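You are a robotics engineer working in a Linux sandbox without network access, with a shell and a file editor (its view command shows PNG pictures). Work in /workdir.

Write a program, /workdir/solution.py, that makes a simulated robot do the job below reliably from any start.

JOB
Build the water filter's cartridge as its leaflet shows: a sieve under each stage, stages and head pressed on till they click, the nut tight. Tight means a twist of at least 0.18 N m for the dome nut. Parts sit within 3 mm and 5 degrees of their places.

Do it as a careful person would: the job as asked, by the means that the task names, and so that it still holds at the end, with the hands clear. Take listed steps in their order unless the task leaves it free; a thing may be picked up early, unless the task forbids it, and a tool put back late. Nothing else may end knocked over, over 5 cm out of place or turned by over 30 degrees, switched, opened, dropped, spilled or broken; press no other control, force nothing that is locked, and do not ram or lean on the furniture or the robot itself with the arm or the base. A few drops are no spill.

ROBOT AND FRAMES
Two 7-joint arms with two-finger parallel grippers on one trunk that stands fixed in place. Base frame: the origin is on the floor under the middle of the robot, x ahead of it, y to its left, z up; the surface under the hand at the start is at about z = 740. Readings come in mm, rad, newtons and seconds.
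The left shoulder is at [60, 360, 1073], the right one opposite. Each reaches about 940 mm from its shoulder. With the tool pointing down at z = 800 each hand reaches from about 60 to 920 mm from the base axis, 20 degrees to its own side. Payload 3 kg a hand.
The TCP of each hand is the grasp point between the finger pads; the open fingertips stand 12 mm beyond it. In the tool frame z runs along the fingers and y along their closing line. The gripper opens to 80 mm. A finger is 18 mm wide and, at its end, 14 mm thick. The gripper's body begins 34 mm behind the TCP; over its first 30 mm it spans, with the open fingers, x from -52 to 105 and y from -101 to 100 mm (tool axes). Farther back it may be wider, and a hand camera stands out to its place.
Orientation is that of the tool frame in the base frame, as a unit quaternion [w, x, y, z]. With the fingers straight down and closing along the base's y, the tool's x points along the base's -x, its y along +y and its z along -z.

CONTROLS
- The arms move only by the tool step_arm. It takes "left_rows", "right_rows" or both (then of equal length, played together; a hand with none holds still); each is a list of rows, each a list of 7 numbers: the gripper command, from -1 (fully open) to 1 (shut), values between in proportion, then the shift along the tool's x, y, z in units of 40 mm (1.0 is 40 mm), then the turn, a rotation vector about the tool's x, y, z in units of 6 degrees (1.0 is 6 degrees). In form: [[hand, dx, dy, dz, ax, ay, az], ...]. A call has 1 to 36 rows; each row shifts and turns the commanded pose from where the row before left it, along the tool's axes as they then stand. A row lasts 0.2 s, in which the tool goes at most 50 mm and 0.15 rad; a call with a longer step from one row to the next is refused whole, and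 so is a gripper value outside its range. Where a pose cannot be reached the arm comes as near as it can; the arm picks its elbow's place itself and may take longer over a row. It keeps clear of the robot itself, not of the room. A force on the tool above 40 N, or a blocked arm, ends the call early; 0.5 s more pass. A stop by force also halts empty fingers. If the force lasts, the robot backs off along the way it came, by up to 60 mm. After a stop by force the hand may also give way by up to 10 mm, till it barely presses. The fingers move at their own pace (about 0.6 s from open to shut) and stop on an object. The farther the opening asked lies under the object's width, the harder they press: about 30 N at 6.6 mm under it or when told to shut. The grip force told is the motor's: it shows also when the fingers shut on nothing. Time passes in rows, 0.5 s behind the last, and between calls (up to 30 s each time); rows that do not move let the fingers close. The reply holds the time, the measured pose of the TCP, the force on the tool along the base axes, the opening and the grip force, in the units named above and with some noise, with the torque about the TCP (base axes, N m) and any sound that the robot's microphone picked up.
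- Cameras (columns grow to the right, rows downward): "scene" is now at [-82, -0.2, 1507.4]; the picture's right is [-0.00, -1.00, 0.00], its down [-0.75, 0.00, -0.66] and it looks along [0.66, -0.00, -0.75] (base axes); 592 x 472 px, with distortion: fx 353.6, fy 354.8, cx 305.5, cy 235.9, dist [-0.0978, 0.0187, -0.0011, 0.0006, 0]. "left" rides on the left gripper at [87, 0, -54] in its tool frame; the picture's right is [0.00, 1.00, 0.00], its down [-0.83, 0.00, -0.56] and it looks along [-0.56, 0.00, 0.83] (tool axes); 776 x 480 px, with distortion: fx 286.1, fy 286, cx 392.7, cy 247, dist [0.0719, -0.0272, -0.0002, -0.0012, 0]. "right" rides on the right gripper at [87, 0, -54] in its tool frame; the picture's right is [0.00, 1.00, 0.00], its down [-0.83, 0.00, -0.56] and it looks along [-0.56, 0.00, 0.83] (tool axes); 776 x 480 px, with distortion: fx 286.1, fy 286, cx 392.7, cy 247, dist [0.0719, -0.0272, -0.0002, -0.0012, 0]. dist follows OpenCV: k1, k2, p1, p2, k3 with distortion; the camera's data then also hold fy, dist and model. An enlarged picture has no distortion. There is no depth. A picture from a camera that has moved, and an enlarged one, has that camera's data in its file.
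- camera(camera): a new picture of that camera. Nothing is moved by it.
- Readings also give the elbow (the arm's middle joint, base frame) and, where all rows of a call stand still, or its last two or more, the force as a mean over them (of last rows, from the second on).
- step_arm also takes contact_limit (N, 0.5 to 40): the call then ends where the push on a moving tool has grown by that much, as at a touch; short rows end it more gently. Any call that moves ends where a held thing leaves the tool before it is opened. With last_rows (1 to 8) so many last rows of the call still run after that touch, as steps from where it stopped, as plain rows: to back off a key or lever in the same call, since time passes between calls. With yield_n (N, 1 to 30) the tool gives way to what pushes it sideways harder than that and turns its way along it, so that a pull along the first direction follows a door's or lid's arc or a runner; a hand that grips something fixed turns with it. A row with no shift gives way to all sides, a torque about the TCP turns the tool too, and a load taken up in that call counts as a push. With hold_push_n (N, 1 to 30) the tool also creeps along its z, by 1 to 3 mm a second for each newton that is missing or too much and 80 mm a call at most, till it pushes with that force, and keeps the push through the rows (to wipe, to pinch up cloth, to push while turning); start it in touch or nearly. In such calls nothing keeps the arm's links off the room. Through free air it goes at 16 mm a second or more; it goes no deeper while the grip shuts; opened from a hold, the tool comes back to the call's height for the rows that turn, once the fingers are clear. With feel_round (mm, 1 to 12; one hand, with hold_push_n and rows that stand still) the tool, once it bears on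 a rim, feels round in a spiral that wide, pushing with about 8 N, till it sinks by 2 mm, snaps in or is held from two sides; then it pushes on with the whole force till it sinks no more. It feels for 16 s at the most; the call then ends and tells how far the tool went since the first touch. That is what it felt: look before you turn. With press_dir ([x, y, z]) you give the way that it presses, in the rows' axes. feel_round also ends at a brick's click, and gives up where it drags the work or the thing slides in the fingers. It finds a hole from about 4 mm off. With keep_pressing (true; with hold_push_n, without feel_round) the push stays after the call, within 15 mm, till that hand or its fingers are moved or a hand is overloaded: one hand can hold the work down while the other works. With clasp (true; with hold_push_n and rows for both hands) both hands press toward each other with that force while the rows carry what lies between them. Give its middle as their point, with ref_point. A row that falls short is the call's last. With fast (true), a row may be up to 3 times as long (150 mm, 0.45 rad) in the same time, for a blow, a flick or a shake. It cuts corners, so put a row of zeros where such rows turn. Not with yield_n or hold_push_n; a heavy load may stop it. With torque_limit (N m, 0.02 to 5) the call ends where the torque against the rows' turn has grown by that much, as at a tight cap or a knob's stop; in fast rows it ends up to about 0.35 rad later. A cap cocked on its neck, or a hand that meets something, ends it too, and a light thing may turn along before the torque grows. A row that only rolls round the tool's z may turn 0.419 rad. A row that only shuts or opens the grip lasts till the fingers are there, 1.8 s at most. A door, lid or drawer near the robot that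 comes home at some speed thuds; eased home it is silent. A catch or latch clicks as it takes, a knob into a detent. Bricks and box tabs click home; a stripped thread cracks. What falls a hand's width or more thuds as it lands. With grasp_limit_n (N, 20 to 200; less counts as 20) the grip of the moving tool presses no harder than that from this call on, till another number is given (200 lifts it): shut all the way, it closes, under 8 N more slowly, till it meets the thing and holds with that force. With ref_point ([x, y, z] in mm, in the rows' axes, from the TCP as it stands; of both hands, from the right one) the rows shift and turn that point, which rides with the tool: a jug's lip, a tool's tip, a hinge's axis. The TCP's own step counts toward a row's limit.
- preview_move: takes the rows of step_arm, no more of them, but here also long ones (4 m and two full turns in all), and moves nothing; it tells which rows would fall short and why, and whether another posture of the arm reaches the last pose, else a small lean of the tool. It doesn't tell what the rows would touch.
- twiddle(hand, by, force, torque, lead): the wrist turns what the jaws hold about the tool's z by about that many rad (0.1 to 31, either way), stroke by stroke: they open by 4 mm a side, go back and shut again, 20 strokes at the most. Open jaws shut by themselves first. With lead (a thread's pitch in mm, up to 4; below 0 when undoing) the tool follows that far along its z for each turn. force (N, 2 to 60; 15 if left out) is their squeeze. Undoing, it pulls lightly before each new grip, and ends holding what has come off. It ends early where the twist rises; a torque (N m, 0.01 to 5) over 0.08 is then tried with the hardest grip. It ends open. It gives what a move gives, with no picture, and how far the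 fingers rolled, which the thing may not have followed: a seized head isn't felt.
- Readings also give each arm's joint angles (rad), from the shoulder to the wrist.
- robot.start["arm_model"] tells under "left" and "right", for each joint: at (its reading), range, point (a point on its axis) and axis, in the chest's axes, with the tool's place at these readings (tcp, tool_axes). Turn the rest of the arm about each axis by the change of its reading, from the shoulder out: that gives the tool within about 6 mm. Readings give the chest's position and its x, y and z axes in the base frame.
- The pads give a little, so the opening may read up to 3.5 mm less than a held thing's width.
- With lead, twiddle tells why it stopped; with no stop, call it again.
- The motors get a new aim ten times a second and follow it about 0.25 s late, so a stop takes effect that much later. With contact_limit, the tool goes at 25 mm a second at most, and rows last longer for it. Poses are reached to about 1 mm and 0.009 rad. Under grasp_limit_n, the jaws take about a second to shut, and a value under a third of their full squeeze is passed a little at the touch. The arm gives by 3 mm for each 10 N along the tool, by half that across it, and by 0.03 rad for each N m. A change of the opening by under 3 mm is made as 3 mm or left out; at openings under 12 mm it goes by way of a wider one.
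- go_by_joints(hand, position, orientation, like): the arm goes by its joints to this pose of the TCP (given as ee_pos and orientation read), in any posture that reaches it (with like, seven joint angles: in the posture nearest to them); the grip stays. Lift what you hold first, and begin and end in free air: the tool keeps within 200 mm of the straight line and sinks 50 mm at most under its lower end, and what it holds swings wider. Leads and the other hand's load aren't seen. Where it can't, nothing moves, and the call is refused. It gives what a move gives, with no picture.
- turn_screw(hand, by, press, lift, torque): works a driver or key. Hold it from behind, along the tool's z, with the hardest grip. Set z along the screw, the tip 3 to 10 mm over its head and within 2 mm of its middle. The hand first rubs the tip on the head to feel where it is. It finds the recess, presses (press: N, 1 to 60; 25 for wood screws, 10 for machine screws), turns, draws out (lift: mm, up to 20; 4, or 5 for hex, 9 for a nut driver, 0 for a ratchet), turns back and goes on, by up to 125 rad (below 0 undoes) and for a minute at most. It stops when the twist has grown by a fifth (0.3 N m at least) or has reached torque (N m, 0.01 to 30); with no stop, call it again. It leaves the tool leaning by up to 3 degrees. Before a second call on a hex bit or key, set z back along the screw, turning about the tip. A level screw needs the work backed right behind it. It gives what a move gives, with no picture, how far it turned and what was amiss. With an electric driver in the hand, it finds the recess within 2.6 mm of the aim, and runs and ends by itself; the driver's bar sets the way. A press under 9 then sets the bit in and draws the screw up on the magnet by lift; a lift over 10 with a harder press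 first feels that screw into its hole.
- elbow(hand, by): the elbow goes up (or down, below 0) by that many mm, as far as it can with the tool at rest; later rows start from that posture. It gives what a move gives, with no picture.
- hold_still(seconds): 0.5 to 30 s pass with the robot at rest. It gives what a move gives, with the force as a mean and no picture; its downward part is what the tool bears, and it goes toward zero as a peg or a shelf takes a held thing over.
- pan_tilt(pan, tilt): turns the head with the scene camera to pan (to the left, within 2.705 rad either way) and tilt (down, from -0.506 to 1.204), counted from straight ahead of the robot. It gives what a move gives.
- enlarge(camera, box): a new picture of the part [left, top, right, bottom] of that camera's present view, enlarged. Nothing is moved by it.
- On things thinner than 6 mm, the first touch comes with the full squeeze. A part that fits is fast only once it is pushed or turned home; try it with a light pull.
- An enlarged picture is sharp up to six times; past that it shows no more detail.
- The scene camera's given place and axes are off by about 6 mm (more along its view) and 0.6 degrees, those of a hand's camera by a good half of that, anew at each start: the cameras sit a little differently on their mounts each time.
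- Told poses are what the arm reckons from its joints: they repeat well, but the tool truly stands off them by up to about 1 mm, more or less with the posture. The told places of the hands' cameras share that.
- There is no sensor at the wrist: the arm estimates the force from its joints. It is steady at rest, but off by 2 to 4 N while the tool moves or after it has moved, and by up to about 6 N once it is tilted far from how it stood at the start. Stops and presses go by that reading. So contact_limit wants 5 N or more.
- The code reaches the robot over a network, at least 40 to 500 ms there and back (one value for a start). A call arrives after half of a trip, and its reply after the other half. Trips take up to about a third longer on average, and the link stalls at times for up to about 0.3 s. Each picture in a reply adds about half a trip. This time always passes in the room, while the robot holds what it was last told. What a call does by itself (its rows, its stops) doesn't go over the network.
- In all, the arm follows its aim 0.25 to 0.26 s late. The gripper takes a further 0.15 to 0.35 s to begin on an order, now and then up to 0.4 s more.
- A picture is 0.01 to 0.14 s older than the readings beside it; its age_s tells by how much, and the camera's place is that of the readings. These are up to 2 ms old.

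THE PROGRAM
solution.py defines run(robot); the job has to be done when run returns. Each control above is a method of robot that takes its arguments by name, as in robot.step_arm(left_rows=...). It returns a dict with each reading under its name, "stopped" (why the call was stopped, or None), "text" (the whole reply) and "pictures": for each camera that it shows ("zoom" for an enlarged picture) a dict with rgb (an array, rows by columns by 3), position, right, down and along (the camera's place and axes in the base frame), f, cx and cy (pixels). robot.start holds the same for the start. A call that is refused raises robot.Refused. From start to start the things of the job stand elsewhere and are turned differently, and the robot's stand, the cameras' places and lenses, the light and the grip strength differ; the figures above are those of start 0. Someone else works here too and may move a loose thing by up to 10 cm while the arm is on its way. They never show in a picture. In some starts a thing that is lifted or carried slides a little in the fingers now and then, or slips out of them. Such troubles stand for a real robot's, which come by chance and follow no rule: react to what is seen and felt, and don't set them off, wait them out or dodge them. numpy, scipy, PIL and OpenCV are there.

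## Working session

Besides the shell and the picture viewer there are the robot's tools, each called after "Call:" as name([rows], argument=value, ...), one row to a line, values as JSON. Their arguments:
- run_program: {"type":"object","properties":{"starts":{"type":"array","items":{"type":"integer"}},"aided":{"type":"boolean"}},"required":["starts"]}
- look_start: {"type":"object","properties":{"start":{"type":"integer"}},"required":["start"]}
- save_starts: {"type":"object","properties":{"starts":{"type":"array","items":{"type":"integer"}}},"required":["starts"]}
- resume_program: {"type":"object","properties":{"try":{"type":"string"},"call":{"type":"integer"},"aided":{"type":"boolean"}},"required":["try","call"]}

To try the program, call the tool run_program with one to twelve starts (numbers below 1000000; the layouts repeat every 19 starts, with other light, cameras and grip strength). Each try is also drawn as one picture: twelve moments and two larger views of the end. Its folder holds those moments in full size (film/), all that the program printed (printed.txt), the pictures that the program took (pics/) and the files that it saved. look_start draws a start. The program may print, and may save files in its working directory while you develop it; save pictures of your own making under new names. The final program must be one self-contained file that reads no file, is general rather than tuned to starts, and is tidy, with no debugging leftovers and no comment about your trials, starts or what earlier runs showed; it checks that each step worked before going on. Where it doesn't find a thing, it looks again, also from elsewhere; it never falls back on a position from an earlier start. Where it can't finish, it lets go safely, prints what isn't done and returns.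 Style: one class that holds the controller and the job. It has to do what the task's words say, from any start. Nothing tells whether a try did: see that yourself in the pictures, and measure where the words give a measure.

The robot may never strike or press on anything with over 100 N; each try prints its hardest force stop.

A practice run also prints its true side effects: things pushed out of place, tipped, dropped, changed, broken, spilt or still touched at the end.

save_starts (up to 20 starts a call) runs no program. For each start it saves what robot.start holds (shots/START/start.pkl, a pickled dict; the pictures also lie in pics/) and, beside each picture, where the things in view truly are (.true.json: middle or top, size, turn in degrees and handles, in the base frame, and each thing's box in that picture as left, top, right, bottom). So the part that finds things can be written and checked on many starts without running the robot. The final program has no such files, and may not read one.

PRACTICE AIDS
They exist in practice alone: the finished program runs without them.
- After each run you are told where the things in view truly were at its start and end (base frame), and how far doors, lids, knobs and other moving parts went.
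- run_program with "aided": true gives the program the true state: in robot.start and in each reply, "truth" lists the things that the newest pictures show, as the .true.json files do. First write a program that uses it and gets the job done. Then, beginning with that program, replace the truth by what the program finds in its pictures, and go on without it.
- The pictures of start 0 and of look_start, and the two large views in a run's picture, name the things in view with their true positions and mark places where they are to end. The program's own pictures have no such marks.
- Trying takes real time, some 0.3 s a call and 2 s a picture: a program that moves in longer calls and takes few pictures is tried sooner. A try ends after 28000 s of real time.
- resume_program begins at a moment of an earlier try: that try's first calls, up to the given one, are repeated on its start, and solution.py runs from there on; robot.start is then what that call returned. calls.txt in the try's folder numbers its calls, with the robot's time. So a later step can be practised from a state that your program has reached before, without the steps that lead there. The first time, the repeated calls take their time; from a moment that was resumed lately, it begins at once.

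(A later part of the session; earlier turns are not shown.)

```bash
cd /workdir && cat src/b_fit.py src/c_find.py
```

```text
# ---------------------------------------------------------------- fitting shapes to pictures

def pixels(view, points):
    x, y, depth = np.moveaxis(local(view.frame, points), -1, 0)
    depth = np.maximum(depth, 1)
    return np.stack([view.cx + view.f * x / depth, view.cy + view.f * y / depth], -1).astype(np.float32)


def sample(view, points, image=None):
    """The picture's values at a grid of points in space."""
    at = pixels(view, points)
    return cv2.remap(view.rgb if image is None else image, at[..., 0], at[..., 1], cv2.INTER_LINEAR,
                     borderMode=cv2.BORDER_REPLICATE)


def in_picture(view, points, margin=3):
    at = pixels(view, points)
    return np.all((at > margin) & (at < np.array(view.rgb.shape[1::-1]) - margin), -1)


def match_edges(view, kind, frame, reach):
    """Seeks each edge of the part across its line, about reach mm far. Gives the edge points, the
    directions sought in, the offsets found, the edges' weights and how good each find is (0 to 1)."""
    eye = view.frame[:3, 3]
    points, tangents, weights = outline(kind, frame, eye, view.blockers)
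    points, tangents = place(frame, points), tangents @ frame[:3, :3].T
    keep = in_picture(view, points) & (weights >= (.5 if reach > 1.2 else 0))
    points, tangents, weights = points[keep], tangents[keep], weights[keep]
    across = unit(np.cross(points - eye, tangents))
    if not len(points):
        return points, across, weights, weights, weights
    pixel = np.linalg.norm(frame[:3, 3] - eye) / view.f
    step = max(reach / 10, .06)
    offsets = np.arange(-30, 31) * step
    strip = points[:, None] + offsets[:, None] * across[:, None]
    along = shape(kind).spacing * np.array([-.4, -.2, 0, .2, .4])
    profile = np.mean([sample(view, strip + a * tangents[:, None]) for a in along], 0)
    blur = max(1.2 * step, .7 * pixel)
    slope = np.linalg.norm(gaussian_filter1d(profile, blur / step, axis=1, order=1), axis=2)
    slope *= np.hypot(blur, pixel) / step * 2.5
    peaks = np.pad((slope[:, 1:-1] >= slope[:, :-2]) & (slope[:, 1:-1] > slope[:, 2:]), ((0, 0), (1, 1)))
    merit = peaks * slope ** 2 / (slope ** 2 + .5 ** 2) * np.exp(-.5 * (offsets / reach) ** 2)
    rows, best = np.arange(len(points)), np.clip(merit.argmax(1), 1, len(offsets) - 2)
    low, mid, high = (slope[rows, best + k] for k in (-1, 0, 1))
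    found = offsets[best] + step * np.clip(.5 * (high - low) / np.maximum(2 * mid - low - high, 1e-6), -.5, .5)
    return points, across, found, weights, merit.max(1)


def solve_step(jacobian, found, weights, reach, damping):
    """A damped least-squares step that lets stray edges count little."""
    step = np.zeros(jacobian.shape[1])
    for scale in (2 * reach, reach, .5 * reach, .35 * reach):
        w = weights / (1 + ((found - jacobian @ step) / scale) ** 2)
        step = np.linalg.solve(jacobian.T @ (jacobian * w[:, None]) + np.diag(damping), jacobian.T @ (w * found))
    return step


COARSE = (3, 2.5, 2, 1.5, 1.1)
FINE = (1.1, .8, .6, .4, .3, .3)


def fit(view, kind, frame, reaches=COARSE + FINE, upright=False):
    """Refines a part's pose on a picture. Gives the pose, the share of its edges found, and by how
    many mm of edge the finds outweigh the misses."""
    middle = pose(shape(kind).middle)
    damping = np.r_[.03, .03, .03, [1e9 if upright else 30] * 2, 30 if kind == "nut" else 1e9]
    for reach in reaches:
        points, across, found, weights, merit = match_edges(view, kind, frame, reach)
        points, across = local(frame @ middle, points), across @ frame[:3, :3]
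        step = solve_step(np.hstack([across, np.cross(points, across)]), found, weights * merit, reach, damping)
        frame = nudged(frame @ middle, step) @ np.linalg.inv(middle)
    return frame, weights @ merit / (weights.sum() + 5), weights @ (merit - .3) * shape(kind).spacing


def fit_stack(view, stack):
    """The shift that brings a stack of parts onto its picture, and the share of edges found."""
    shift, blockers = np.zeros(3), view.blockers
    for reach in COARSE + FINE:
        moved, rows = [(kind, pose(shift) @ frame) for kind, frame in stack], []
        for i, (kind, frame) in enumerate(moved):
            view.blockers = blockers + moved[i + 1:]
            rows.append(match_edges(view, kind, frame, reach)[1:])
        across, found, weights, merit = map(np.concatenate, zip(*rows))
        shift += solve_step(across, found, weights * merit, reach, [.03, .03, .3])
    view.blockers = blockers
    return shift, weights @ merit / (weights.sum() + 5)


def fit_mount(views, cage):
    """From pictures of the cage out of several directions: the error of the camera's told pose, the
    cage's pose, and the share of edges found."""
    error = np.eye(4)
    for reach in (5, 4, 3, 3) + COARSE + FINE:
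        rows = []
        for view in views:
            view.frame = view.told @ error
            points, across, found, weights, merit = match_edges(view, "cage", cage, reach)
            at, normal = local(view.frame, points), across @ view.frame[:3, :3]
            rows.append((np.hstack([across, -normal, -np.cross(at, normal)]), found, weights, merit))
        jacobian, found, weights, merit = map(np.concatenate, zip(*rows))
        step = solve_step(jacobian, found, weights * merit, reach, [.01, .01, 1e6] + [.3] * 3 + [2e4] * 3)
        cage, error = pose(cage[:3, 3] + step[:3]), nudged(error, step[3:])
    return error, cage, float(weights @ merit / (weights.sum() + 5))


def as_view(picture, error):
    """A picture without distortion, with its camera's pose put right by the mount's error. The
    values are square roots of the brightness, so that edges in shadow count like those in light."""
    axes = np.stack([picture[k] for k in ("right", "down", "along")], 1)
    told = pose(picture["position"], Rotation.from_matrix(axes).as_matrix())
    rgb, f, cx, cy = (picture[k] for k in ("rgb", "f", "cx", "cy"))
    if "dist" in picture:
        lens = np.array([[f, 0, cx], [0, picture["fy"], cy], [0, 0, 1]])
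        rgb = cv2.undistort(rgb, lens, np.array(picture["dist"], float), None,
                            np.array([[f, 0, cx], [0, f, cy], [0, 0, 1]]))
    return Record(rgb=np.sqrt(rgb.astype(np.float32) + 8), told=told, frame=told @ error, f=f, cx=cx, cy=cy,
                  blockers=[], known=np.zeros(rgb.shape[:2], np.float32))


def cover(view, solids, margin=0):
    """Marks the places in the picture that show these known things, and margin pixels round them."""
    for solid, at in solids:
        points = place(at, surface(solid))
        points = points[local(view.frame, points)[:, 2] > 15]
        if len(points):
            rim = cv2.convexHull(pixels(view, points).astype(np.int32))
            cv2.polylines(cv2.fillConvexPoly(view.known, rim, 1), [rim], True, 1, 2 * margin + 1)


# ---------------------------------------------------------------- finding parts by their colours

# Each colour's tones (warmth, purpleness, lightness) with their spreads. Shiny walls mirror the wood.
PALETTE = {
    "wood": [(.39, -.02, -.05, .07, .02, .2), (.28, -.01, .12, .06, .015, .12)],
    "table": [(-.39, .02, -.05, .07, .025, .3)],
    "white": [(-.05, .035, .25, .1, .025, .25), (.13, .025, -.02, .1, .02, .25)],
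    "purple": [(-.22, .26, -.1, .08, .08, .4), (.03, .21, -.3, .12, .07, .35)],
    "red": [(.5, .22, -.4, .17, .07, .3), (.65, .09, -.35, .17, .04, .3)],
    "yellow": [(.66, -.14, -.2, .15, .045, .3)],
    "green": [(-.1, -.18, -.3, .09, .055, .3), (.28, -.13, -.35, .12, .035, .3)],
    "black": [(-.08, .04, -.95, .16, .045, .3), (.4, -.01, -.8, .18, .03, .2)],
    "blue": [(-1.05, .07, -.35, .2, .05, .3)],
}


def tones(rgb):
    red, green, blue = np.moveaxis(2 * np.log(rgb), -1, 0)
    return np.stack([red - blue, (red + blue) / 2 - green, (red + green + blue) / 3], -1)


def colour_cast(rgb):
    """The picture's exposure and tint, judged by the wood and the table top in it."""
    seen = tones(cv2.resize(rgb, (80, 50), interpolation=cv2.INTER_AREA)).reshape(-1, 1, 3)
    known = np.array([PALETTE[name][0][:3] for name in ("wood", "table")])
    cast = np.array([.2, -.045, 5.05])
    for width in (.2, .12, .07):
        off = seen - cast - known
        weights = np.exp(-.5 * np.sum((off / (width, width / 3, .4)) ** 2, -1, keepdims=True))
        cast += np.sum(off * weights, (0, 1)) / (weights.sum() + 40)
    return cast


def colours_at(view, points):
    """For a grid of points in space: how surely the picture shows each colour there. "open" tells
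    where it shows anything that is not known yet."""
    cell = np.linalg.norm(np.diff(pixels(view, points[len(points) // 2, :2]), axis=0))
    seen = tones(sample(view, points, cv2.GaussianBlur(view.rgb, (0, 0), .4 * np.clip(cell, 1, 9))))
    seen -= colour_cast(view.rgb)
    likely = {name: sum((1 + np.sum(((seen - t[:3]) / t[3:]) ** 2, -1) / 8) ** -5.5 / np.prod(t[3:]) for t in entries)
              for name, entries in PALETTE.items()}
    likely["open"] = sum(likely.values()) + .01
    likely["black"] = likely["black"] + .7 * likely["white"]  # the carbon's top mirrors the lamps
    scale = in_picture(view, points, 0) * (1 - sample(view, points, view.known)) / likely["open"]
    return {name: (value * scale).astype(np.float32) for name, value in likely.items()}


def window(view, point, reach, cell):
    """A square grid about a point, across the line of sight."""
    axes = swing(view.frame[:3, 2], point - view.frame[:3, 3]) @ view.frame[:3, :3]
    half = int(reach / cell)
    down, right = np.mgrid[-half:half + 1, -half:half + 1][..., None] * cell
    return Record(frame=pose(view.frame[:3, 3], axes), f=np.linalg.norm(point - view.frame[:3, 3]) / cell,
                  cx=half, cy=half, points=point + right * axes[:, 0] + down * axes[:, 1])


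def paint(grid, kind, frame):
    """The colours that the part would show in the grid's cells, as a mask for each."""
    model = shape(kind)
    points = place(frame, model.skin)
    order = np.argsort(-(points @ grid.frame[:3, 2]))
    size = len(grid.points)
    column, row = np.clip(pixels(grid, points[order]) + 1.5, 0, size + 1).astype(int).T
    image = np.full((size + 2, size + 2), -1)
    image[row, column] = model.skin_colours[order]
    return {name: (image[1:-1, 1:-1] == i).astype(np.float32) for i, name in enumerate(model.colours) if name}


def likeness(view, kind, frame):
    """How far the picture has the part's colours where the part would show them (0 to 1)."""
    model = shape(kind)
    grid = window(view, place(frame, model.middle), model.reach + 2, model.cell)
    seen, masks = colours_at(view, grid.points), paint(grid, kind, frame)
    found, areas = np.array([(np.sum(seen[name] * mask), np.sum(seen["open"] * mask)) for name, mask in masks.items()]).T
    return found.sum() / (areas.sum() + 5)


def unlike(kind, a, b):
    """By how many degrees two poses of a part differ."""
    wings = min(angle(a[:3, 0], side * b[:3, 0]) for side in (1, -1)) if kind == "nut" else 0
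    return max(angle(a[:3, 2], b[:3, 2]), wings)


def at_height(view, point, height):
    """The point at this height that the camera sees in line with the given one."""
    eye = view.frame[:3, 3]
    return eye + (point - eye) * (height - eye[2]) / (point[2] - eye[2])


def seek(view, kind, guesses, slack, tries, belief=lambda frame: 1):
    """Slides each guess of a part's pose to where the colours agree best, and fits the most promising
    ones to the edges. Gives the best find, with its pose and a mark for it (0 to 1)."""
    model = shape(kind)
    point = place(guesses[0], model.middle)
    wide, tight = (window(view, point, model.reach + more, model.cell) for more in (slack + 4, 4))
    seen = colours_at(view, wide.points)
    gains = {name: value - seen["open"] * (.2 if name in STAGES.values() else .5) for name, value in seen.items()}

    def slid(frame):
        score = sum(cv2.matchTemplate(gains[name], mask, cv2.TM_CCORR) for name, mask in paint(tight, kind, frame).items())
        row, column = np.unravel_index(score.argmax(), score.shape)
        middle = place(frame, model.middle)
        target = at_height(view, wide.points[row + tight.cy, column + tight.cx], middle[2])
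        return Record(score=score.max(), frame=pose(target - middle) @ frame)

    def fitted(start, reaches):
        frame, share, evidence = fit(view, kind, start, reaches, upright=kind == "cage")
        area = sum(np.sum(gains[name] * mask) for name, mask in paint(wide, kind, frame).items())
        score = max(evidence, 0) * max(area, 1) ** .5 * belief(frame)
        return Record(score=score, frame=frame, share=share * belief(frame))

    def ranked(finds):
        return sorted(finds, key=lambda find: -find.score)

    starts = [slid(guesses[0]).frame]
    for find in ranked(map(slid, guesses[1:])):
        if len(starts) < tries and all(unlike(kind, find.frame, other) > 16 for other in starts):
            starts.append(find.frame)
    finds = [fitted(start, COARSE + FINE) for start in starts + guesses[:1]]
    shake, middle = np.random.default_rng(0), pose(model.middle)
    for size, count in ((1, 3), (.7, 2), (.4, 1)):
        for find in ranked(finds)[:count]:
            for step in shake.normal(0, size, (4, 6)) * np.r_[1.5, 1.5, 1.5, [0 if kind == "cage" else .13] * 3]:
                start = nudged(find.frame @ middle, step) @ np.linalg.inv(middle)
                finds.append(fitted(slid(start).frame if size == 1 else start, COARSE[2:] + FINE))
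    best = ranked(finds)[0]
    return Record(kind=kind, frame=best.frame, score=best.score, mark=best.share * likeness(view, kind, best.frame) ** .5)


@lru_cache(None)
def attitudes(kind, step=15):
    """The ways that a part can lie in, upright first."""
    found = []
    for tilt in range(0, {"cage": 0, "seal": 45, "nut": 140, "head": 140}.get(kind, 180) + 1, step):
        for heading in np.linspace(0, 360, max(round(360 * np.sin(np.radians(tilt)) / step), 1), endpoint=False):
            spins = range(0, 180, step) if kind == "nut" else [0]
            found += [turn(Z, heading) @ turn(X, tilt) @ turn(Z, spin) for spin in spins]
    return [r for r in found if kind != "nut" or abs(r[2, 0]) < .5]


def recognise(view, kind, point, floor, slack=25, hint=()):
    """Seeks a part that lies near a point, any way round. floor gives the ground's height under points."""
    model = shape(kind)

    def gap(frame):
        points = place(frame, model.hull)
        return np.min(points[:, 2] - floor(points))

    def resting(rotation):
        frame = pose(point - rotation @ model.middle, rotation)
        return pose(at_height(view, point, point[2] - gap(frame)) - point) @ frame

    def belief(frame):
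        leeway = 8 if kind == "seal" else 0  # it lies on a block
        fair = np.exp(-.5 * (max(abs(gap(frame) - leeway / 2) - leeway / 2 - 5, 0) / 8) ** 2)
        return fair * (1 if frame[2, 2] > .7 else .9)

    return seek(view, kind, [*hint, *map(resting, attitudes(kind))], slack, 14, belief)


def levelled(view, found, expected):
    """A find's pose. Where its axis is about the expected one, it is fitted anew with just that axis."""
    axis, middle = found.frame[:3, 2], pose(shape(found.kind).middle)
    if angle(axis, expected[:3, 2]) > 4:
        return found.frame
    start = pose(place(found.frame, middle[:3, 3]), swing(axis, expected[:3, 2]) @ found.frame[:3, :3])
    return fit(view, found.kind, start @ np.linalg.inv(middle), FINE, upright=True)[0]


CELL = 2.5


def plan_of(views, height):
    """The colours on a level grid over the table, put together from all views."""
    x, y = np.mgrid[230:1050:CELL, -800:800:CELL]
    points = np.stack([x, y, np.full_like(x, height)], -1)
    seen = [colours_at(view, points) for view in views]
    return points, {name: np.max([colours[name] for colours in seen], 0) for name in seen[0]}


def largest_patch(mask, width):
    """The outline of a mask's largest patch that is wider than width mm, as (row, column) points."""
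    mask = cv2.morphologyEx(mask.astype(np.uint8), cv2.MORPH_OPEN, np.ones((int(width / CELL) | 1,) * 2))
    outlines = cv2.findContours(mask, cv2.RETR_EXTERNAL, cv2.CHAIN_APPROX_NONE)[0]
    if not outlines:
        raise RuntimeError("the table and the board are not in sight")
    return max(outlines, key=cv2.contourArea)[:, 0, ::-1]


def find_table(views):
    """The outline of the table top, as far as it shows."""
    points, seen = plan_of(views, TABLE)
    return cv2.convexHull(points[tuple(largest_patch(seen["table"] > .6, 12).T)][:, :2].astype(np.float32))


def within(outline, points):
    """Which points of a plan lie inside an outline."""
    corners = (outline[:, 0] - points[0, 0, :2]) / CELL
    return cv2.fillConvexPoly(np.zeros(points.shape[:2], np.float32), corners[:, ::-1].astype(np.int32), 1)


def find_board(views, table):
    """The parts board as a box. Its frame lies in the middle of its top, with y along its length."""
    points, seen = plan_of(views, BOARD)
    rim = points[tuple(largest_patch(seen["wood"] * within(table, points) > .5, 25).T)]
    middle, size, heading = cv2.minAreaRect(rim[:, :2].astype(np.float32))
    x, y = np.sort(size) / 2 + 2
    return ((-x, -y, TABLE - BOARD), (x, y, 0)), pose([*middle, BOARD], turn(Z, (heading + 45) % 90 - 45))


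def find_leaflet(views, board, side):
    """The leaflet that leans back behind one half of the board: its foot is where the table top ends."""
    depths = board[0][1][0] + np.arange(0., 100)
    x, y = np.meshgrid(depths, np.arange(-190, 190, 5.), indexing="ij")
    lines = []
    for heading in range(-6, 7):
        frame = board[1] @ pose([0, side * 230, TABLE - BOARD], turn(Z, heading))
        table = np.max([colours_at(view, place(frame, np.stack([x, y, 0 * x], -1)))["table"] for view in views], 0)
        drop = -gaussian_filter1d(table.mean(1), 2, order=1)
        lines.append((drop.max(), frame @ pose(depths[drop.argmax()] * X, turn(Y, 28))))
    return ((0, -260, -5), (60, 260, 305)), max(lines, key=lambda line: line[0])[1]


def strongest_spot(views, table, colour, size):
    """Where the views show most of a colour that is not known yet: how much, the point and the view."""
    spots = []
    for view in views:
        points, seen = plan_of([view], BOARD + size)
        amount = cv2.GaussianBlur(cv2.medianBlur(seen[colour], 3) ** 2 * within(table, points), (0, 0), size / CELL)
        amount /= 1 + np.sum((points - view.frame[:3, 3])[..., :2] ** 2, -1) / 700 ** 2
        spots.append((amount.max(), points.reshape(-1, 3)[amount.argmax()], view))
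    return max(spots, key=lambda spot: spot[0])
```

```bash
cd /workdir && cat src/d_arm.py src/e_grips.py dev/wrap.py
```

```text
# ---------------------------------------------------------------- the arm's kinematics

def arm_from(readings, hand):
    """The arm's joints as screws in the base frame."""
    model = readings["arm_model"][hand]
    chest = pose(readings["chest position"], np.transpose(readings["chest axes"]))
    axes = unit(np.array(model["axis"]) @ chest[:3, :3].T)
    tool = chest @ pose(model["tcp"], Rotation.from_matrix(np.transpose(model["tool_axes"])).as_matrix())
    return Record(at=np.array(model["at"]), limits=np.array(model["range"]).T, points=place(chest, model["point"]),
                  axes=axes, cross=np.cross(np.eye(3), axes[:, None]), tool=tool, side=1 if hand == "left" else -1)


def forward(arm, joints):
    """The tool's pose, and a point on each joint's axis with that axis."""
    a = (joints - arm.at)[:, None, None]
    moves = np.tile(np.eye(4), (7, 1, 1))
    moves[:, :3, :3] += np.sin(a) * arm.cross + (1 - np.cos(a)) * (arm.cross @ arm.cross)
    moves[:, :3, 3] = arm.points - (moves[:, :3, :3] @ arm.points[..., None])[..., 0]
    for i in range(1, 7):
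        moves[i] = moves[i - 1] @ moves[i]
    points, axes = ((moves[:, :3, :3] @ v[..., None])[..., 0] for v in (arm.points, arm.axes))
    return moves[6] @ arm.tool, points + moves[:, :3, 3], axes


def follow(arm, joints, poses):
    """The joint angles at each pose of a path, or None where the arm cannot go along it with ease."""
    low = np.minimum(np.maximum(arm.limits[0] + .1, [-9, -9, -9, .62, -9, -9, -9]), joints - .01)
    high = np.maximum(arm.limits[1] - .1, joints + .01)
    track = []
    for goal in poses:
        before = joints
        for _ in range(8):
            tool, points, axes = forward(arm, joints)
            error = (step_between(tool, goal).reshape(2, 3) @ tool[:3, :3].T / [[300], [1]]).ravel()
            if abs(error).max() < .004:
                break
            jacobian = np.hstack([np.cross(axes, tool[:3, 3] - points) / 300, axes])
            joints = joints + jacobian @ np.linalg.solve(jacobian.T @ jacobian + 1e-4 * np.eye(6), error)
        if abs(error).max() > .004 or abs(joints - before).max() > .7 or any(joints < low) or any(joints > high):
            return None
        track.append(joints)
    return track


LINK_RADII = (46, 46, 48, 46, 50, 52, 54, 42, 42, 58, 60, 70, 30, 30)


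def links(arm, joints):
    """The middles of balls that fill the wrist and the forearm, whose bulge is on the arm's inner side."""
    tool, points, axes = forward(arm, joints)
    wrist, back, bulge = points[4], arm.side * axes[4], -arm.side * axes[5]
    column = place(tool, np.outer([-125, -165, -207, -245], Z))
    forearm = [wrist + a * back + b * bulge for a, b in ((0, 0), (0, 78), (70, 80), (140, 70), (210, 35), (280, 0))]
    return np.vstack([column, (column[2] + wrist) / 2, forearm, points[3], place(tool, [(60, 0, -122), (-60, 0, -122)])])


def fingers(opening):
    half = opening / 2
    return [((-x, min(side * half, side * (half + thick)), near), (x, max(side * half, side * (half + thick)), far))
            for side in (1, -1) for x, thick, near, far in ((9, 14, -8, 12), (10, 21, -17, -8), (11, 27, -34, -17))]


HAND_BODY = [((-22, -101, -50), (22, 101, -34)), ((-31, -101, -100), (31, 101, -50)),
             ((-52, -18, -90), (-30, 18, -48)), ((30, -26, -100), (105, 26, -54))]


@lru_cache(None)
def hand_points(opening):
    """Points on the fingers and the hand's body (tool frame), and the room that each is to keep."""
    near = np.vstack([surface(box, 7) for box in fingers(opening)])
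    far = np.vstack([surface(box, 13) for box in HAND_BODY])
    return np.vstack([near, far]), np.r_[np.full(len(near), 1.5), np.full(len(far), 6)]


def clearance(solids, points, room=0):
    """For each set of points: the least room that is left over to any of the solids."""
    gaps = [np.min(distance(solid, local(at, points)) - room, -1) for solid, at in solids]
    return np.min(gaps + [np.full(np.shape(points)[:-2], 999.)], 0)


# ---------------------------------------------------------------- ways to hold the parts

ORDER = [kind for stage in STAGES for kind in ("sieve", stage)] + ["head", "seal", "dome", "nut"]
ON_STUD = {"seal": 25, "dome": 30, "nut": 75.2}  # heights of their places above the head's foot
PITCH = 1.5
TIGHT = .3  # N m, safely over the 0.18 that is asked
ANY_SPIN, ANY_LEAN = range(0, 360, 15), range(-170, 171, 5)

# For each kind: the height of the spot that is gripped, how far beyond the TCP it lies, the width
# there, the tool's spins about the part and its leans about the closing line, and the leans with
# which the part can go onto the cartridge. The other grips serve to stand a part up.
GRIPS = {
    "sieve": [(7.5, 7, 12, ANY_SPIN, [0], [0]), (1, 4, 47.5, ANY_SPIN, [a for a in ANY_LEAN if abs(a) > 45], [])],
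    "head": [(51, 4, 10, ANY_SPIN, ANY_LEAN, range(-35, 11))],
    "seal": [(4, 2, 42, ANY_SPIN, [0], [0])],
    "dome": [(18, 4, 58, ANY_SPIN, ANY_LEAN, range(-35, 11))],
    "nut": [(6.5, 7, 19, (0, 180), [0], [0]), (11.5, 4, 41.7, (90, 270), ANY_LEAN, [])],
    **{name: [(32, 4, 58, ANY_SPIN, ANY_LEAN, range(-35, 11))] for name in STAGES},
}


def squared(kind, frame):
    """The same pose, with a round part turned about its axis so that its y is level."""
    if kind == "nut":
        return frame
    axis = frame[:3, 2] * (-1 if kind == "seal" and frame[2, 2] < 0 else 1)
    level = unit(np.cross(Z, axis)) if angle(axis, Z) > 1 else unit(np.cross(axis, X))
    foot = place(frame, shape(kind).middle) - axis * shape(kind).middle[2]
    return pose(foot, np.stack([np.cross(level, axis), level, axis], 1))


def alike(kind, frame, like):
    """The same pose of a part, named so that its axes lie nearest to those of another."""
    frame = squared(kind, frame)
    if kind == "nut":
        return frame if frame[:3, 0] @ like[:3, 0] > 0 else frame @ pose(rotation=turn(Z, 180))
    return pose(frame[:3, 3], swing(like[:3, 2], frame[:3, 2]) @ like[:3, :3])


def tool_on(frame, grip, floor):
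    """The tool's pose for a grip on a part, lifted so that the fingertips clear the floor; None if
    the pads would then miss the spot."""
    spot = place(frame, grip.height * Z)
    tool = backed(pose(spot, frame[:3, :3] @ turn(Z, grip.spin) @ turn(Y, grip.lean) @ DOWN), grip.sink)
    tips = place(tool, surface(fingers(grip.opening)[0], 7) * [[[1, 1, 1]], [[1, -1, 1]]]).reshape(-1, 3)
    tool = raised(tool, max(np.max(floor(tips) + 1.8 - tips[:, 2]), 0))
    x, _, z = local(tool, spot)
    return tool if abs(x) < 7.6 and z < 9.9 else None


def grips_on(kind, frame):
    """The grips on a part that come from above."""
    for height, sink, width, spins, leans, final in GRIPS[kind]:
        for spin in spins:
            for lean in leans:
                x, y, z = (frame[:3, :3] @ turn(Z, spin) @ turn(Y, lean) @ DOWN).T
                if z[2] < -.5 and abs(y[2]) < .6:
                    yield Record(height=height, sink=sink, width=width, opening=min(width + 20, 80), spin=spin,
                                 lean=lean, final=lean in final, slope=angle(z, -Z), x=x, y=y)


def heading_of(vector):
    return float(np.degrees(np.arctan2(vector[1], vector[0])))


def wrapped(degrees):
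    return (degrees + 180) % 360 - 180


# ======== development wrapper (not part of the final program)
import time as _time, pickle as _pickle, traceback as _tb
np.set_printoptions(precision=1,suppress=True,linewidth=200)
_LOG=open('log.txt','w'); _IMS=[]; _B=[None]; _T0=_time.time(); _N=[0]; _V=[]
def log(*a): print(f'[{_B[0].now["time"] if _B[0] else 0:.0f}s c{_N[0]}]',*a,file=_LOG,flush=True)
def _keep(view,tag,**k):
    _V.append(dict(tag=tag,call=_N[0],jpg=cv2.imencode('.jpg',np.clip(view.rgb**2-8+.5,0,255).astype(np.uint8),[1,93])[1],view={a:b for a,b in vars(view).items() if a not in('rgb','known')},known=cv2.imencode('.png',view.known.astype(np.uint8))[1],**k))
_seek=seek
def seek(view,kind,guesses,slack,tries,*a):
    f=_seek(view,kind,guesses,slack,tries,*a); who=_tb.extract_stack()[-2].name
    if who=='recognise': who=_tb.extract_stack()[-3].name
    log(f'  seek#{len(_IMS)} {who} {kind} mark {f.mark:.2f} score {f.score:.0f} at',f.frame[:3,3],'tilt',round(angle(f.frame[:3,2],Z),1),'vs guess',f.frame[:3,3]-guesses[0][:3,3])
    _IMS.append(label(overlay(view,kind,f.frame,240),f'{len(_IMS)} {who}\n{kind} {f.mark:.2f}')); _keep(view,who,kind=kind,frame=f.frame,guess=guesses[0],n=len(_IMS)-1)
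    return f
_fs=fit_stack; _FS=[]
def fit_stack(view,stack):
    r=_fs(view,stack); _FS.append((r[1],view,[(k,pose(r[0])@f) for k,f in stack])); return r
_fm=fit_mount
def fit_mount(views,cage):
    r=_fm(views,cage); log('mount',r[0][:3,3],np.degrees(step_between(np.eye(4),r[0])[3:]).round(2).tolist(),r[1][:3,3],round(r[2],2))
    for v in views: _IMS.append(label(overlay(v,'cage',r[1],240),f'{len(_IMS)} mount')); _keep(v,'mount',frame=cage)
    return r
def _wrap(name,after=None):
    f=getattr(CartridgeBuilder,name)
    def g(self,*a,**k):
        _B[0]=self; t=_time.process_time()
        if not after: log(name,*[x.kind if hasattr(x,'kind') else x for x in a if isinstance(x,str) or hasattr(x,'kind')])
        try: r=f(self,*a,**k)
        except RuntimeError as e:
            if not getattr(e,'told',0): e.told=1; log('!!',name,e)
            if name=='see_tower': after(self,None,a,k,0)
            raise
        if after: after(self,r,a,k,_time.process_time()-t)
        return r
    setattr(CartridgeBuilder,name,g)
def _call(s,r,a,k,t):
    _N[0]+=1
    if a[0]=='step_arm':
        h='left' if 'left_rows' in k else 'right'
        log('    step',h[0],len(k[h+'_rows']),{x:y for x,y in k.items() if 'rows' not in x} or '',s.tool(h)[:3,3],'F',np.array(r[h+'_ft_force']),'Mz',r['left_moment'][2],r['right_moment'][2],'w',r[h+'_grip_width'],r.get('heard') or '',(r['stopped'] or '')[:110])
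    elif a[0]!='enlarge': log('   ',a[0],r['stopped'])
_wrap('call',_call)
_wrap('plan',lambda s,r,a,k,t: log(' plan',a[0].kind,r.hand,'spin',r.grip.spin,'lean',r.grip.lean,'slope',round(r.grip.slope),'heading',round(heading_of(r.grip.y)-90),'tilt',r.tilt,'spare',r.spare,f'{t:.1f}s'))
_wrap('see_load',lambda s,r,a,k,t: log(' load',s.held[a[0]].frame[:3,3],'axis',s.held[a[0]].frame[:3,2].round(3).tolist()))
def _tower(s,r,a,k,t):
    q,v,st=max(_FS,key=lambda x:x[0]); _FS.clear(); log(f' tower#{len(_IMS)}',st[-1][0],st[-1][1][:3,3],round(q,2))
    _IMS.append(label(overlay(v,*st[-1],240),f'{len(_IMS)} tower {q:.2f}')); _keep(v,'tower',stack=st,n=len(_IMS)-1)
_wrap('see_tower',_tower)
_wrap('see_nut',lambda s,r,a,k,t: log(' nut above seat',round(a[1].frame[2,3]-a[2][2,3],2)))
_wrap('map_table',lambda s,r,a,k,t: log(' board',s.board[0][1],s.board[1][:2,3],round(heading_of(s.board[1][:3,0]),1),[(l[1][:2,3],round(heading_of(l[1][:3,1])-90,1)) for l in s.leaflets]))
for _n in('survey','pick','set_down','lay_in','press_on','slip_on_seal','hold_head','screw_on','clear_hands','calibrate','line_up'): _wrap(_n)
def _add(s,r,a,k,t): log('DONE',a[0]); _STATE[_N[0]]={k:_pickle.dumps(v) for k,v in vars(s).items() if k not in('robot','now')}
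_STATE={}; _wrap('add',_add)
_run=run
def run(robot):
    try: _run(robot)
    except Exception: log(_tb.format_exc()); print(_tb.format_exc()[-700:])
    log('real',round(_time.time()-_T0),'cpu',round(_time.process_time()))
    for i in range(0,len(_IMS),48): sheet(_IMS[i:i+48],8,f'sheet{i//48}.jpg')
    _pickle.dump(_V,open('views.pkl','wb')); _pickle.dump(_STATE,open('state.pkl','wb'))
```

```bash
cd /workdir && sed -n 1,360p src/f_job.py
```

```text
# ---------------------------------------------------------------- the job

class CartridgeBuilder:
    """Drives the robot through the job. A step that goes wrong raises RuntimeError and is tried anew."""

    def __init__(self, robot):
        self.robot, self.now = robot, robot.start
        self.arms = {hand: arm_from(robot.start, hand) for hand in HANDS}
        self.aim = {hand: self.tool(hand) for hand in HANDS}
        self.opening = dict.fromkeys(HANDS, 80)
        self.held = dict.fromkeys(HANDS)
        self.mount = {hand: np.eye(4) for hand in HANDS}
        self.cameras = {}
        self.rest = {}
        for hand, arm in self.arms.items():
            camera = as_view(robot.start["pictures"][hand], np.eye(4))
            self.cameras[hand] = Record(at=np.linalg.inv(self.tool(hand)) @ camera.told, f=camera.f,
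                                        cx=camera.cx, cy=camera.cy, size=np.array(camera.rgb.shape[1::-1]))
            home, easy = pose([400, arm.side * 450, 1100], DOWN), np.array([0, 0, 0, 2, 0, 1.1, 0])
            self.rest[hand] = Record(tool=home, joints=follow(arm, easy, path([forward(arm, easy)[0], home], 40, .2))[-1])
        self.table = self.board = None
        self.leaflets, self.tower, self.loose = [], [], []
        self.clicks = 0

    # ------------------------------------------------------------ controls

    def call(self, control, **arguments):
        reply = getattr(self.robot, control)(**arguments)
        if "left_ee_pos" in reply:
            self.now = reply
        self.clicks += str(reply.get("heard")).count("snap")
        return reply

    def tool(self, hand):
        w, x, y, z = self.now[hand + "_orientation"]
        return pose(self.now[hand + "_ee_pos"], Rotation.from_quat([x, y, z, w]).as_matrix())

    def joints(self, hand):
        return np.array(self.now[hand + "_joint angles"], float)

    def width(self, hand):
        return self.now[hand + "_grip_width"]

    def move(self, hand, *stops, stride=40, bend=.14, **limits):
        """Takes the tool along straight lines. Tells whether something stopped it on the way."""
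        poses = [self.aim[hand]] + path([self.aim[hand], *stops], stride, bend)
        units = np.r_[[40] * 3, [np.radians(6)] * 3]
        rows = [[1 - self.opening[hand] / 40, *(step_between(a, b) / units).tolist()] for a, b in zip(poses, poses[1:])]
        self.aim[hand] = poses[-1]
        for first in range(0, len(rows), 36):
            reply = self.call("step_arm", **{hand + "_rows": rows[first:first + 36]}, **limits)
            lag = step_between(self.tool(hand), poses[min(first + 36, len(rows))])
            if reply["stopped"] or np.linalg.norm(lag[:3]) > 30 or np.linalg.norm(lag[3:]) > .1:
                self.aim[hand] = self.tool(hand)
                return True
        return False

    def glide(self, hand, *stops, **options):
        """A move that has to arrive, with what the hand holds."""
        if self.move(hand, *stops, **options):
            raise RuntimeError(f"the {hand} arm was stopped on its way")
        if self.held[hand] and self.width(hand) < self.held[hand].width - 6:
            raise RuntimeError(f"the {self.held[hand].kind} left the hand")

    def settle(self, hand, goal, **options):
        """Goes to a pose and takes up what the arm falls short by."""
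        self.glide(hand, goal, **options)
        for _ in range(3):
            miss = step_between(self.tool(hand), goal)
            if np.linalg.norm(miss[:3]) < .4:
                return
            self.glide(hand, nudged(self.aim[hand], .8 * miss))

    def grip(self, hand, opening):
        self.opening[hand] = opening
        self.move(hand, self.aim[hand])

    def let_go(self, hand, opening):
        self.held[hand] = None
        self.grip(hand, opening)

    # ------------------------------------------------------------ the room, and ways through it

    def ground(self):
        return [(((-2000, -2000, -200), (2000, 2000, 0)), pose(TABLE * Z))] + [self.board] * bool(self.board)

    def floor(self, points):
        """The height of the table or the board under points."""
        if not self.board:
            return np.full(len(points), BOARD)
        box, frame = self.board
        return np.where(distance(box, local(frame, points) * (1, 1, 0)) <= 0, BOARD, TABLE)

    def things(self, without=()):
        return [(part.kind, part.frame) for part in self.tower + self.loose if all(part is not p for p in without)]

    def hand_solids(self, hand):
        return [(box, self.tool(hand)) for box in fingers(self.width(hand)) + HAND_BODY]

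    def arm_solids(self, hand):
        balls = zip(LINK_RADII, map(pose, links(self.arms[hand], self.joints(hand))))
        return self.hand_solids(hand) + list(balls)

    def room(self, hand, poses, opening, track=None, touched=(), load=None, spare=0):
        """At each pose: how much room is left round the hand, its load and, with a track, the arm.
        The hand may come right up to the touched parts; from other things it keeps spare mm more."""
        points, keep = hand_points(round(opening))
        if load:
            hull = place(load.frame, shape(load.kind).hull)
            points, keep = np.vstack([points, hull]), np.r_[keep, np.full(len(hull), 4)]
        points, bare = np.array([place(tool, points) for tool in poses]), 0 * keep
        others = self.things(touched) + self.leaflets
        if track:
            points = np.hstack([points, [links(self.arms[hand], joints) for joints in track]])
            keep, bare = (np.r_[room, np.add(LINK_RADII, 8)] for room in (keep, bare))
            others += self.arm_solids(OTHER[hand])
        return np.min([clearance(self.ground(), points, keep), clearance(others, points, keep + spare),
                       clearance([(part.kind, part.frame) for part in touched], points, bare)], 0)

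    def bearing(self, hand, point):
        return heading_of(point[:3] - self.arms[hand].points[0])

    def neutral(self, hand, point):
        """The tool pointing down at a point, with the wrist in the middle of its range."""
        return pose(point, turn(Z, self.bearing(hand, point) - 30 * self.arms[hand].side) @ DOWN)

    def works(self, hand, stops, opening, joints=None, **how):
        """Whether the arm can go from stop to stop, having come to the first from its rest or with
        these joint angles."""
        if self.room(hand, stops[::-1][:1], opening, **how)[0] < 0:
            return False
        if joints is None:
            start = self.rest[hand]
            middle = self.neutral(hand, (start.tool[:3, 3] + stops[0][:3, 3]) / 2)
            track = follow(self.arms[hand], start.joints, path([start.tool, middle, stops[0]], 90, .3))
            if not track:
                return False
            joints = track[-1]
        poses = stops[:1] + path(stops, 15, .3)
        track = follow(self.arms[hand], joints, poses)
        return bool(track) and self.room(hand, poses, opening, track, **how).min() >= 0

    def ways(self, hand, start, goal):
        """Lists of stops that lead to a goal, the low and short ones first."""
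        a, b = start[:3, 3], goal[:3, 3]
        low, far = max(a[2], b[2]), np.linalg.norm((b - a)[:2])
        yield [goal]
        for height in [low, low + 70] + [z for z in (1000, 1130) if z > low + 70]:
            up, over = raised(start, height - a[2]), raised(goal, height - b[2])
            middle = (up[:3, 3] + over[:3, 3]) / 2
            if self.held[hand] and far > 200:
                near = pose(a + (b - a) * (1, 1, 0) * (1 - 170 / far), goal[:3, :3])
                yield [near, raised(near, height - a[2]), over, goal]
            yield [up, over, goal]
            yield [up, self.neutral(hand, middle), over, goal]
            yield [up, self.neutral(hand, middle * (0, 1, 1) + 450 * X), over, goal]

    def travel(self, hand, choices, opening=None, **how):
        """Goes by a clear way to the first stop of one of the choices, such that its other stops can
        follow. Gives that choice."""
        arm, start, load = self.arms[hand], self.tool(hand), self.held[hand]
        opening = self.width(hand) if opening is None else opening
        for stops in islice((stops for stops in choices if self.works(hand, stops, opening, **how)), 8):
            for spare, way in ((spare, way) for spare in (8, 0) for way in self.ways(hand, start, stops[0])):
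                poses = [start] + path([start] + way, 30, .2)
                track = follow(arm, self.joints(hand), poses)
                if not track or not self.works(hand, stops, opening, track[-1], **how):
                    continue
                room = self.room(hand, poses, opening, track, load=load, spare=spare)
                if room.min() >= min(0, room[0] - .5, room[-1] - .5):
                    self.opening[hand] = self.opening[hand] if load else opening
                    self.glide(hand, *way, stride=30 if load else 45)
                    return stops
        raise RuntimeError(f"there is no clear way for the {hand} arm")

    def park(self, hand):
        rest = self.rest[hand]
        if np.linalg.norm(step_between(self.tool(hand), rest.tool)[:3]) > 5:
            self.travel(hand, [[rest.tool]])
        if abs(self.joints(hand) - rest.joints).max() > .15:
            self.call("go_by_joints", hand=hand, position=rest.tool[:3, 3].tolist(), orientation=[0, 0, 1, 0],
                      like=rest.joints.tolist())
            self.aim[hand] = self.tool(hand)

    # ------------------------------------------------------------ looking

    def look(self, hand, point=None, reach=0, without=()):
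        """A picture of all that the hand's camera sees, or of what lies within reach of a point."""
        camera = self.cameras[hand]
        camera.frame = self.tool(hand) @ camera.at @ self.mount[hand]
        middle, half = camera.size / 2, camera.size / 2
        if point is not None:
            rim = pixels(camera, point + surface(int(reach)))
            half = half * np.clip(np.max(np.ptp(rim, axis=0) / camera.size), 1 / 6, 1)
            middle = np.clip((rim.min(0) + rim.max(0)) / 2, half, camera.size - half)
        box = np.r_[middle - half, middle + half].round().astype(int).tolist()
        view = as_view(self.call("enlarge", camera=hand, box=box)["pictures"]["zoom"], self.mount[hand])
        view.hand, view.blockers = hand, self.hand_solids(hand)[:6]
        cover(view, view.blockers + self.leaflets + self.things(without))
        return view

    def lookouts(self):
        """Pairs of pictures of the whole table, from one place after another."""
        middle = self.tower[0].frame[1, 3] if self.tower else -30
        for x, y, lean in ((600, 240, 20), (690, 170, 20), (480, 330, 15), (640, 400, 5)):
            for hand, arm in self.arms.items():
                spots = [np.array([x - back, middle + arm.side * (y + back), 1150]) for back in range(0, 150, 20)]
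                self.travel(hand, ([pose(spot, turn(Y, lean) @ DOWN)] for spot in spots), 80)
            views = [self.look(hand, without=self.loose) for hand in HANDS]
            for view in views:
                cover(view, self.arm_solids(OTHER[view.hand]) + self.hand_solids(view.hand)[:7])
            yield views

    def map_table(self, views):
        self.table = find_table(views)
        self.board = find_board(views, self.table)
        self.leaflets = [find_leaflet(views, self.board, side) for side in (1, -1)]
        for view in views:
            cover(view, self.leaflets)

    def missing(self):
        kinds = ["cage"] + ORDER
        for part in self.tower + self.loose:
            kinds.remove(part.kind)
        return kinds

    def hunt(self, views, colour, size, kinds):
        """Enlarges one patch of a colour after another, till the missing parts of these kinds are found."""
        misses = 0
        while misses < 5 and (wanted := [kind for kind in kinds if kind in self.missing()]):
            amount, point, wide = strongest_spot(views, self.table, colour, size)
            if amount < .04:
                return
            view = self.look(wide.hand, point, max(shape(kind).reach for kind in wanted) + 25)
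            finds = [part for part in (recognise(view, kind, point, self.floor) for kind in wanted) if part.mark > .42]
            if finds:
                part = max(finds, key=lambda find: find.score)
                (self.tower if part.kind == "cage" else self.loose).append(part)
                for view in views:
                    cover(view, [(part.kind, part.frame)], 3)
            else:
                misses += 1
                cover(wide, [(int(size + 14), pose(point))])

    def survey(self, needed):
        """Finds the parts that are not where they were, from further places till the needed ones are there."""
        for views in self.lookouts():
            self.loose = [part for part in self.loose
                          if max(likeness(view, part.kind, part.frame) for view in views) > .45]
            for view in views:
                cover(view, self.things(), 3)
            self.hunt(views, "purple", 15, [*STAGES, "head"])
            self.hunt(views, "blue", 9, ["seal"])
            self.hunt(views, "white", 12, ["dome", "sieve"])
            self.hunt(views, "white", 7, ["nut"])
            if all(needed.count(kind) <= sum(part.kind == kind for part in self.loose) for kind in needed):
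                break
        for hand in HANDS:
            self.park(hand)

    def find_cage(self):
        """Finds the cage, the board and the leaflets. Gives the pictures of the cage from afar."""
        for views in self.lookouts():
            self.map_table(views)
            self.hunt(views, "purple", 35, ["cage"])
            if self.tower:
                return {hand: self.look(hand, place(self.tower[0].frame, 50 * Z), 85, self.tower) for hand in HANDS}
        raise RuntimeError("the cage is not in sight")

    def calibrate(self, hand, far_view):
        """Learns how the hand's camera really sits, from pictures of the cage in all parts of its view."""
        top, views = place(self.tower[0].frame, 55 * Z), [far_view]
        bearing = self.bearing(hand, top)
        for heading, seen_at in ((-70, (20, -80, 135)), (0, (0, 0, 105)), (70, (20, 80, 135))):
            rotations = [turn(Z, bearing) @ turn(Y, lean) @ turn(Z, heading) @ DOWN for lean in (0, -15, -30, -45)]
            self.travel(hand, ([pose(top, rotation) @ pose(np.negative(seen_at))] for rotation in rotations), 80)
            views.append(self.look(hand, top, 78, self.tower))
        self.mount[hand], self.tower[0].frame, share = fit_mount(views, pose(top * (1, 1, 0) + BOARD * Z))
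        if share < .55:
            raise RuntimeError(f"the {hand} camera could not be calibrated")
        self.park(hand)

    def inspect(self, hand, part):
        """Measures a loose part from close by, or forgets it if it is no longer there."""
        middle = place(part.frame, shape(part.kind).middle)
        view = self.look(hand, middle, shape(part.kind).reach + 14, [part])
        found = recognise(view, part.kind, middle, self.floor, 14, [part.frame])
        if found.mark < .42:
            self.loose.remove(part)
            raise RuntimeError(f"the {part.kind} is not where it was")
        part.frame = levelled(view, found, pose(rotation=swing(found.frame[:3, 2], Z)) @ found.frame)

    def see_load(self, hand):
        """Measures how the part sits in the fingers."""
        part, tool = self.held[hand], self.tool(hand)
        model, expected = shape(part.kind), tool @ part.frame
        view = self.look(hand, place(expected, model.middle), model.reach + 10)
        view.known[:] = 0
        cover(view, view.blockers)
        guesses = [tool @ pose(rotation=turn(Y, pivot)) @ part.frame for pivot in (0, -12, 12, -25, 25, -40, 40)]
        found = seek(view, part.kind, guesses, 12, 4)
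        if found.mark < .35:
            raise RuntimeError(f"the {part.kind} does not show in the hand")
        part.frame = np.linalg.inv(tool) @ levelled(view, found, expected)

    def see_tower(self, hand):
        """Measures where the cartridge stands, by its topmost parts."""
        top = [part for part in self.tower if part.kind not in ("sieve", "seal")][-2:]
        middle = place(top[-1].frame, shape(top[-1].kind).middle + 10 * Z)
        view = self.look(hand, middle, shape(top[-1].kind).reach + 14, self.tower)
        if self.held[hand]:
            view.blockers.append((self.held[hand].kind, self.tool(hand) @ self.held[hand].frame))
        stack = [(part.kind, part.frame) for part in top]
        finds = []
        for start in [0 * X] + [3 * turn(Z, heading) @ X for heading in range(0, 360, 60)]:
            shift, share = fit_stack(view, [(kind, pose(start) @ frame) for kind, frame in stack])
            finds.append((share, start + shift))
        share, shift = max(finds, key=lambda find: find[0])
        if share < .5:
            raise RuntimeError("the cartridge is not where it was")
        for part in self.tower:
            part.frame = pose(shift) @ part.frame

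    # ------------------------------------------------------------ choosing a grip

    def seat(self, kind):
        """The pose in which a part is to end, and how high above it the part begins to go in or on."""
        if kind in ON_STUD:
            head = next(part for part in self.tower if part.kind == "head")
            return pose(head.frame[:3, 3] + ON_STUD[kind] * Z), shape("head").height - ON_STUD[kind]
        below = [part for part in self.tower if part.kind != "sieve"][-1]
        depth = 14.8 if kind == "sieve" else 10.3
        return pose(below.frame[:3, 3] + (shape(below.kind).height - depth) * Z), depth

    def headings(self, hand, point, in_hand):
        """The upright attitudes of a held part, those first that leave the wrist most at ease."""
        closing = heading_of(in_hand[1, :3]) - 90
        return [turn(Z, self.bearing(hand, point) + offset - closing) for offset in sorted(range(-165, 181, 15), key=abs)]

    def fittings(self, hand, kind, in_hand):
        """Ways onto the cartridge: the tool's poses high over the place, at the mouth and at the end."""
        seat, depth = self.seat(kind)
        for rotation in self.headings(hand, seat[:3, 3], in_hand):
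            tool = pose(seat[:3, 3], rotation) @ np.linalg.inv(in_hand)
            if kind != "nut":
                yield [raised(tool, depth + 45), raised(tool, depth), raised(tool, 20 if kind == "seal" else 1)]
            else:
                half_turn = [tool @ pose(rotation=turn(Z, degrees)) for degrees in (-90, 0, 90, 100)]
                yield [raised(half_turn[0], depth + 45)] + [raised(stop, 1) for stop in half_turn]

    def spots(self, part):
        """Free and level places within reach of both hands."""
        x, y = np.mgrid[420:600:30, -240:241:30].reshape(2, -1)
        points = np.stack([x, y + self.tower[0].frame[1, 3] / 2, 0 * x], 1)
        points[:, 2] = self.floor(points)
        rims = points[:, None] + ring(50, 0, 20)[0]
        level = np.ptp(self.floor(rims.reshape(-1, 3)).reshape(len(points), -1), axis=1) == 0
        free = np.minimum(clearance(self.things([part]), points[:, None] + 15 * Z), 110)
```

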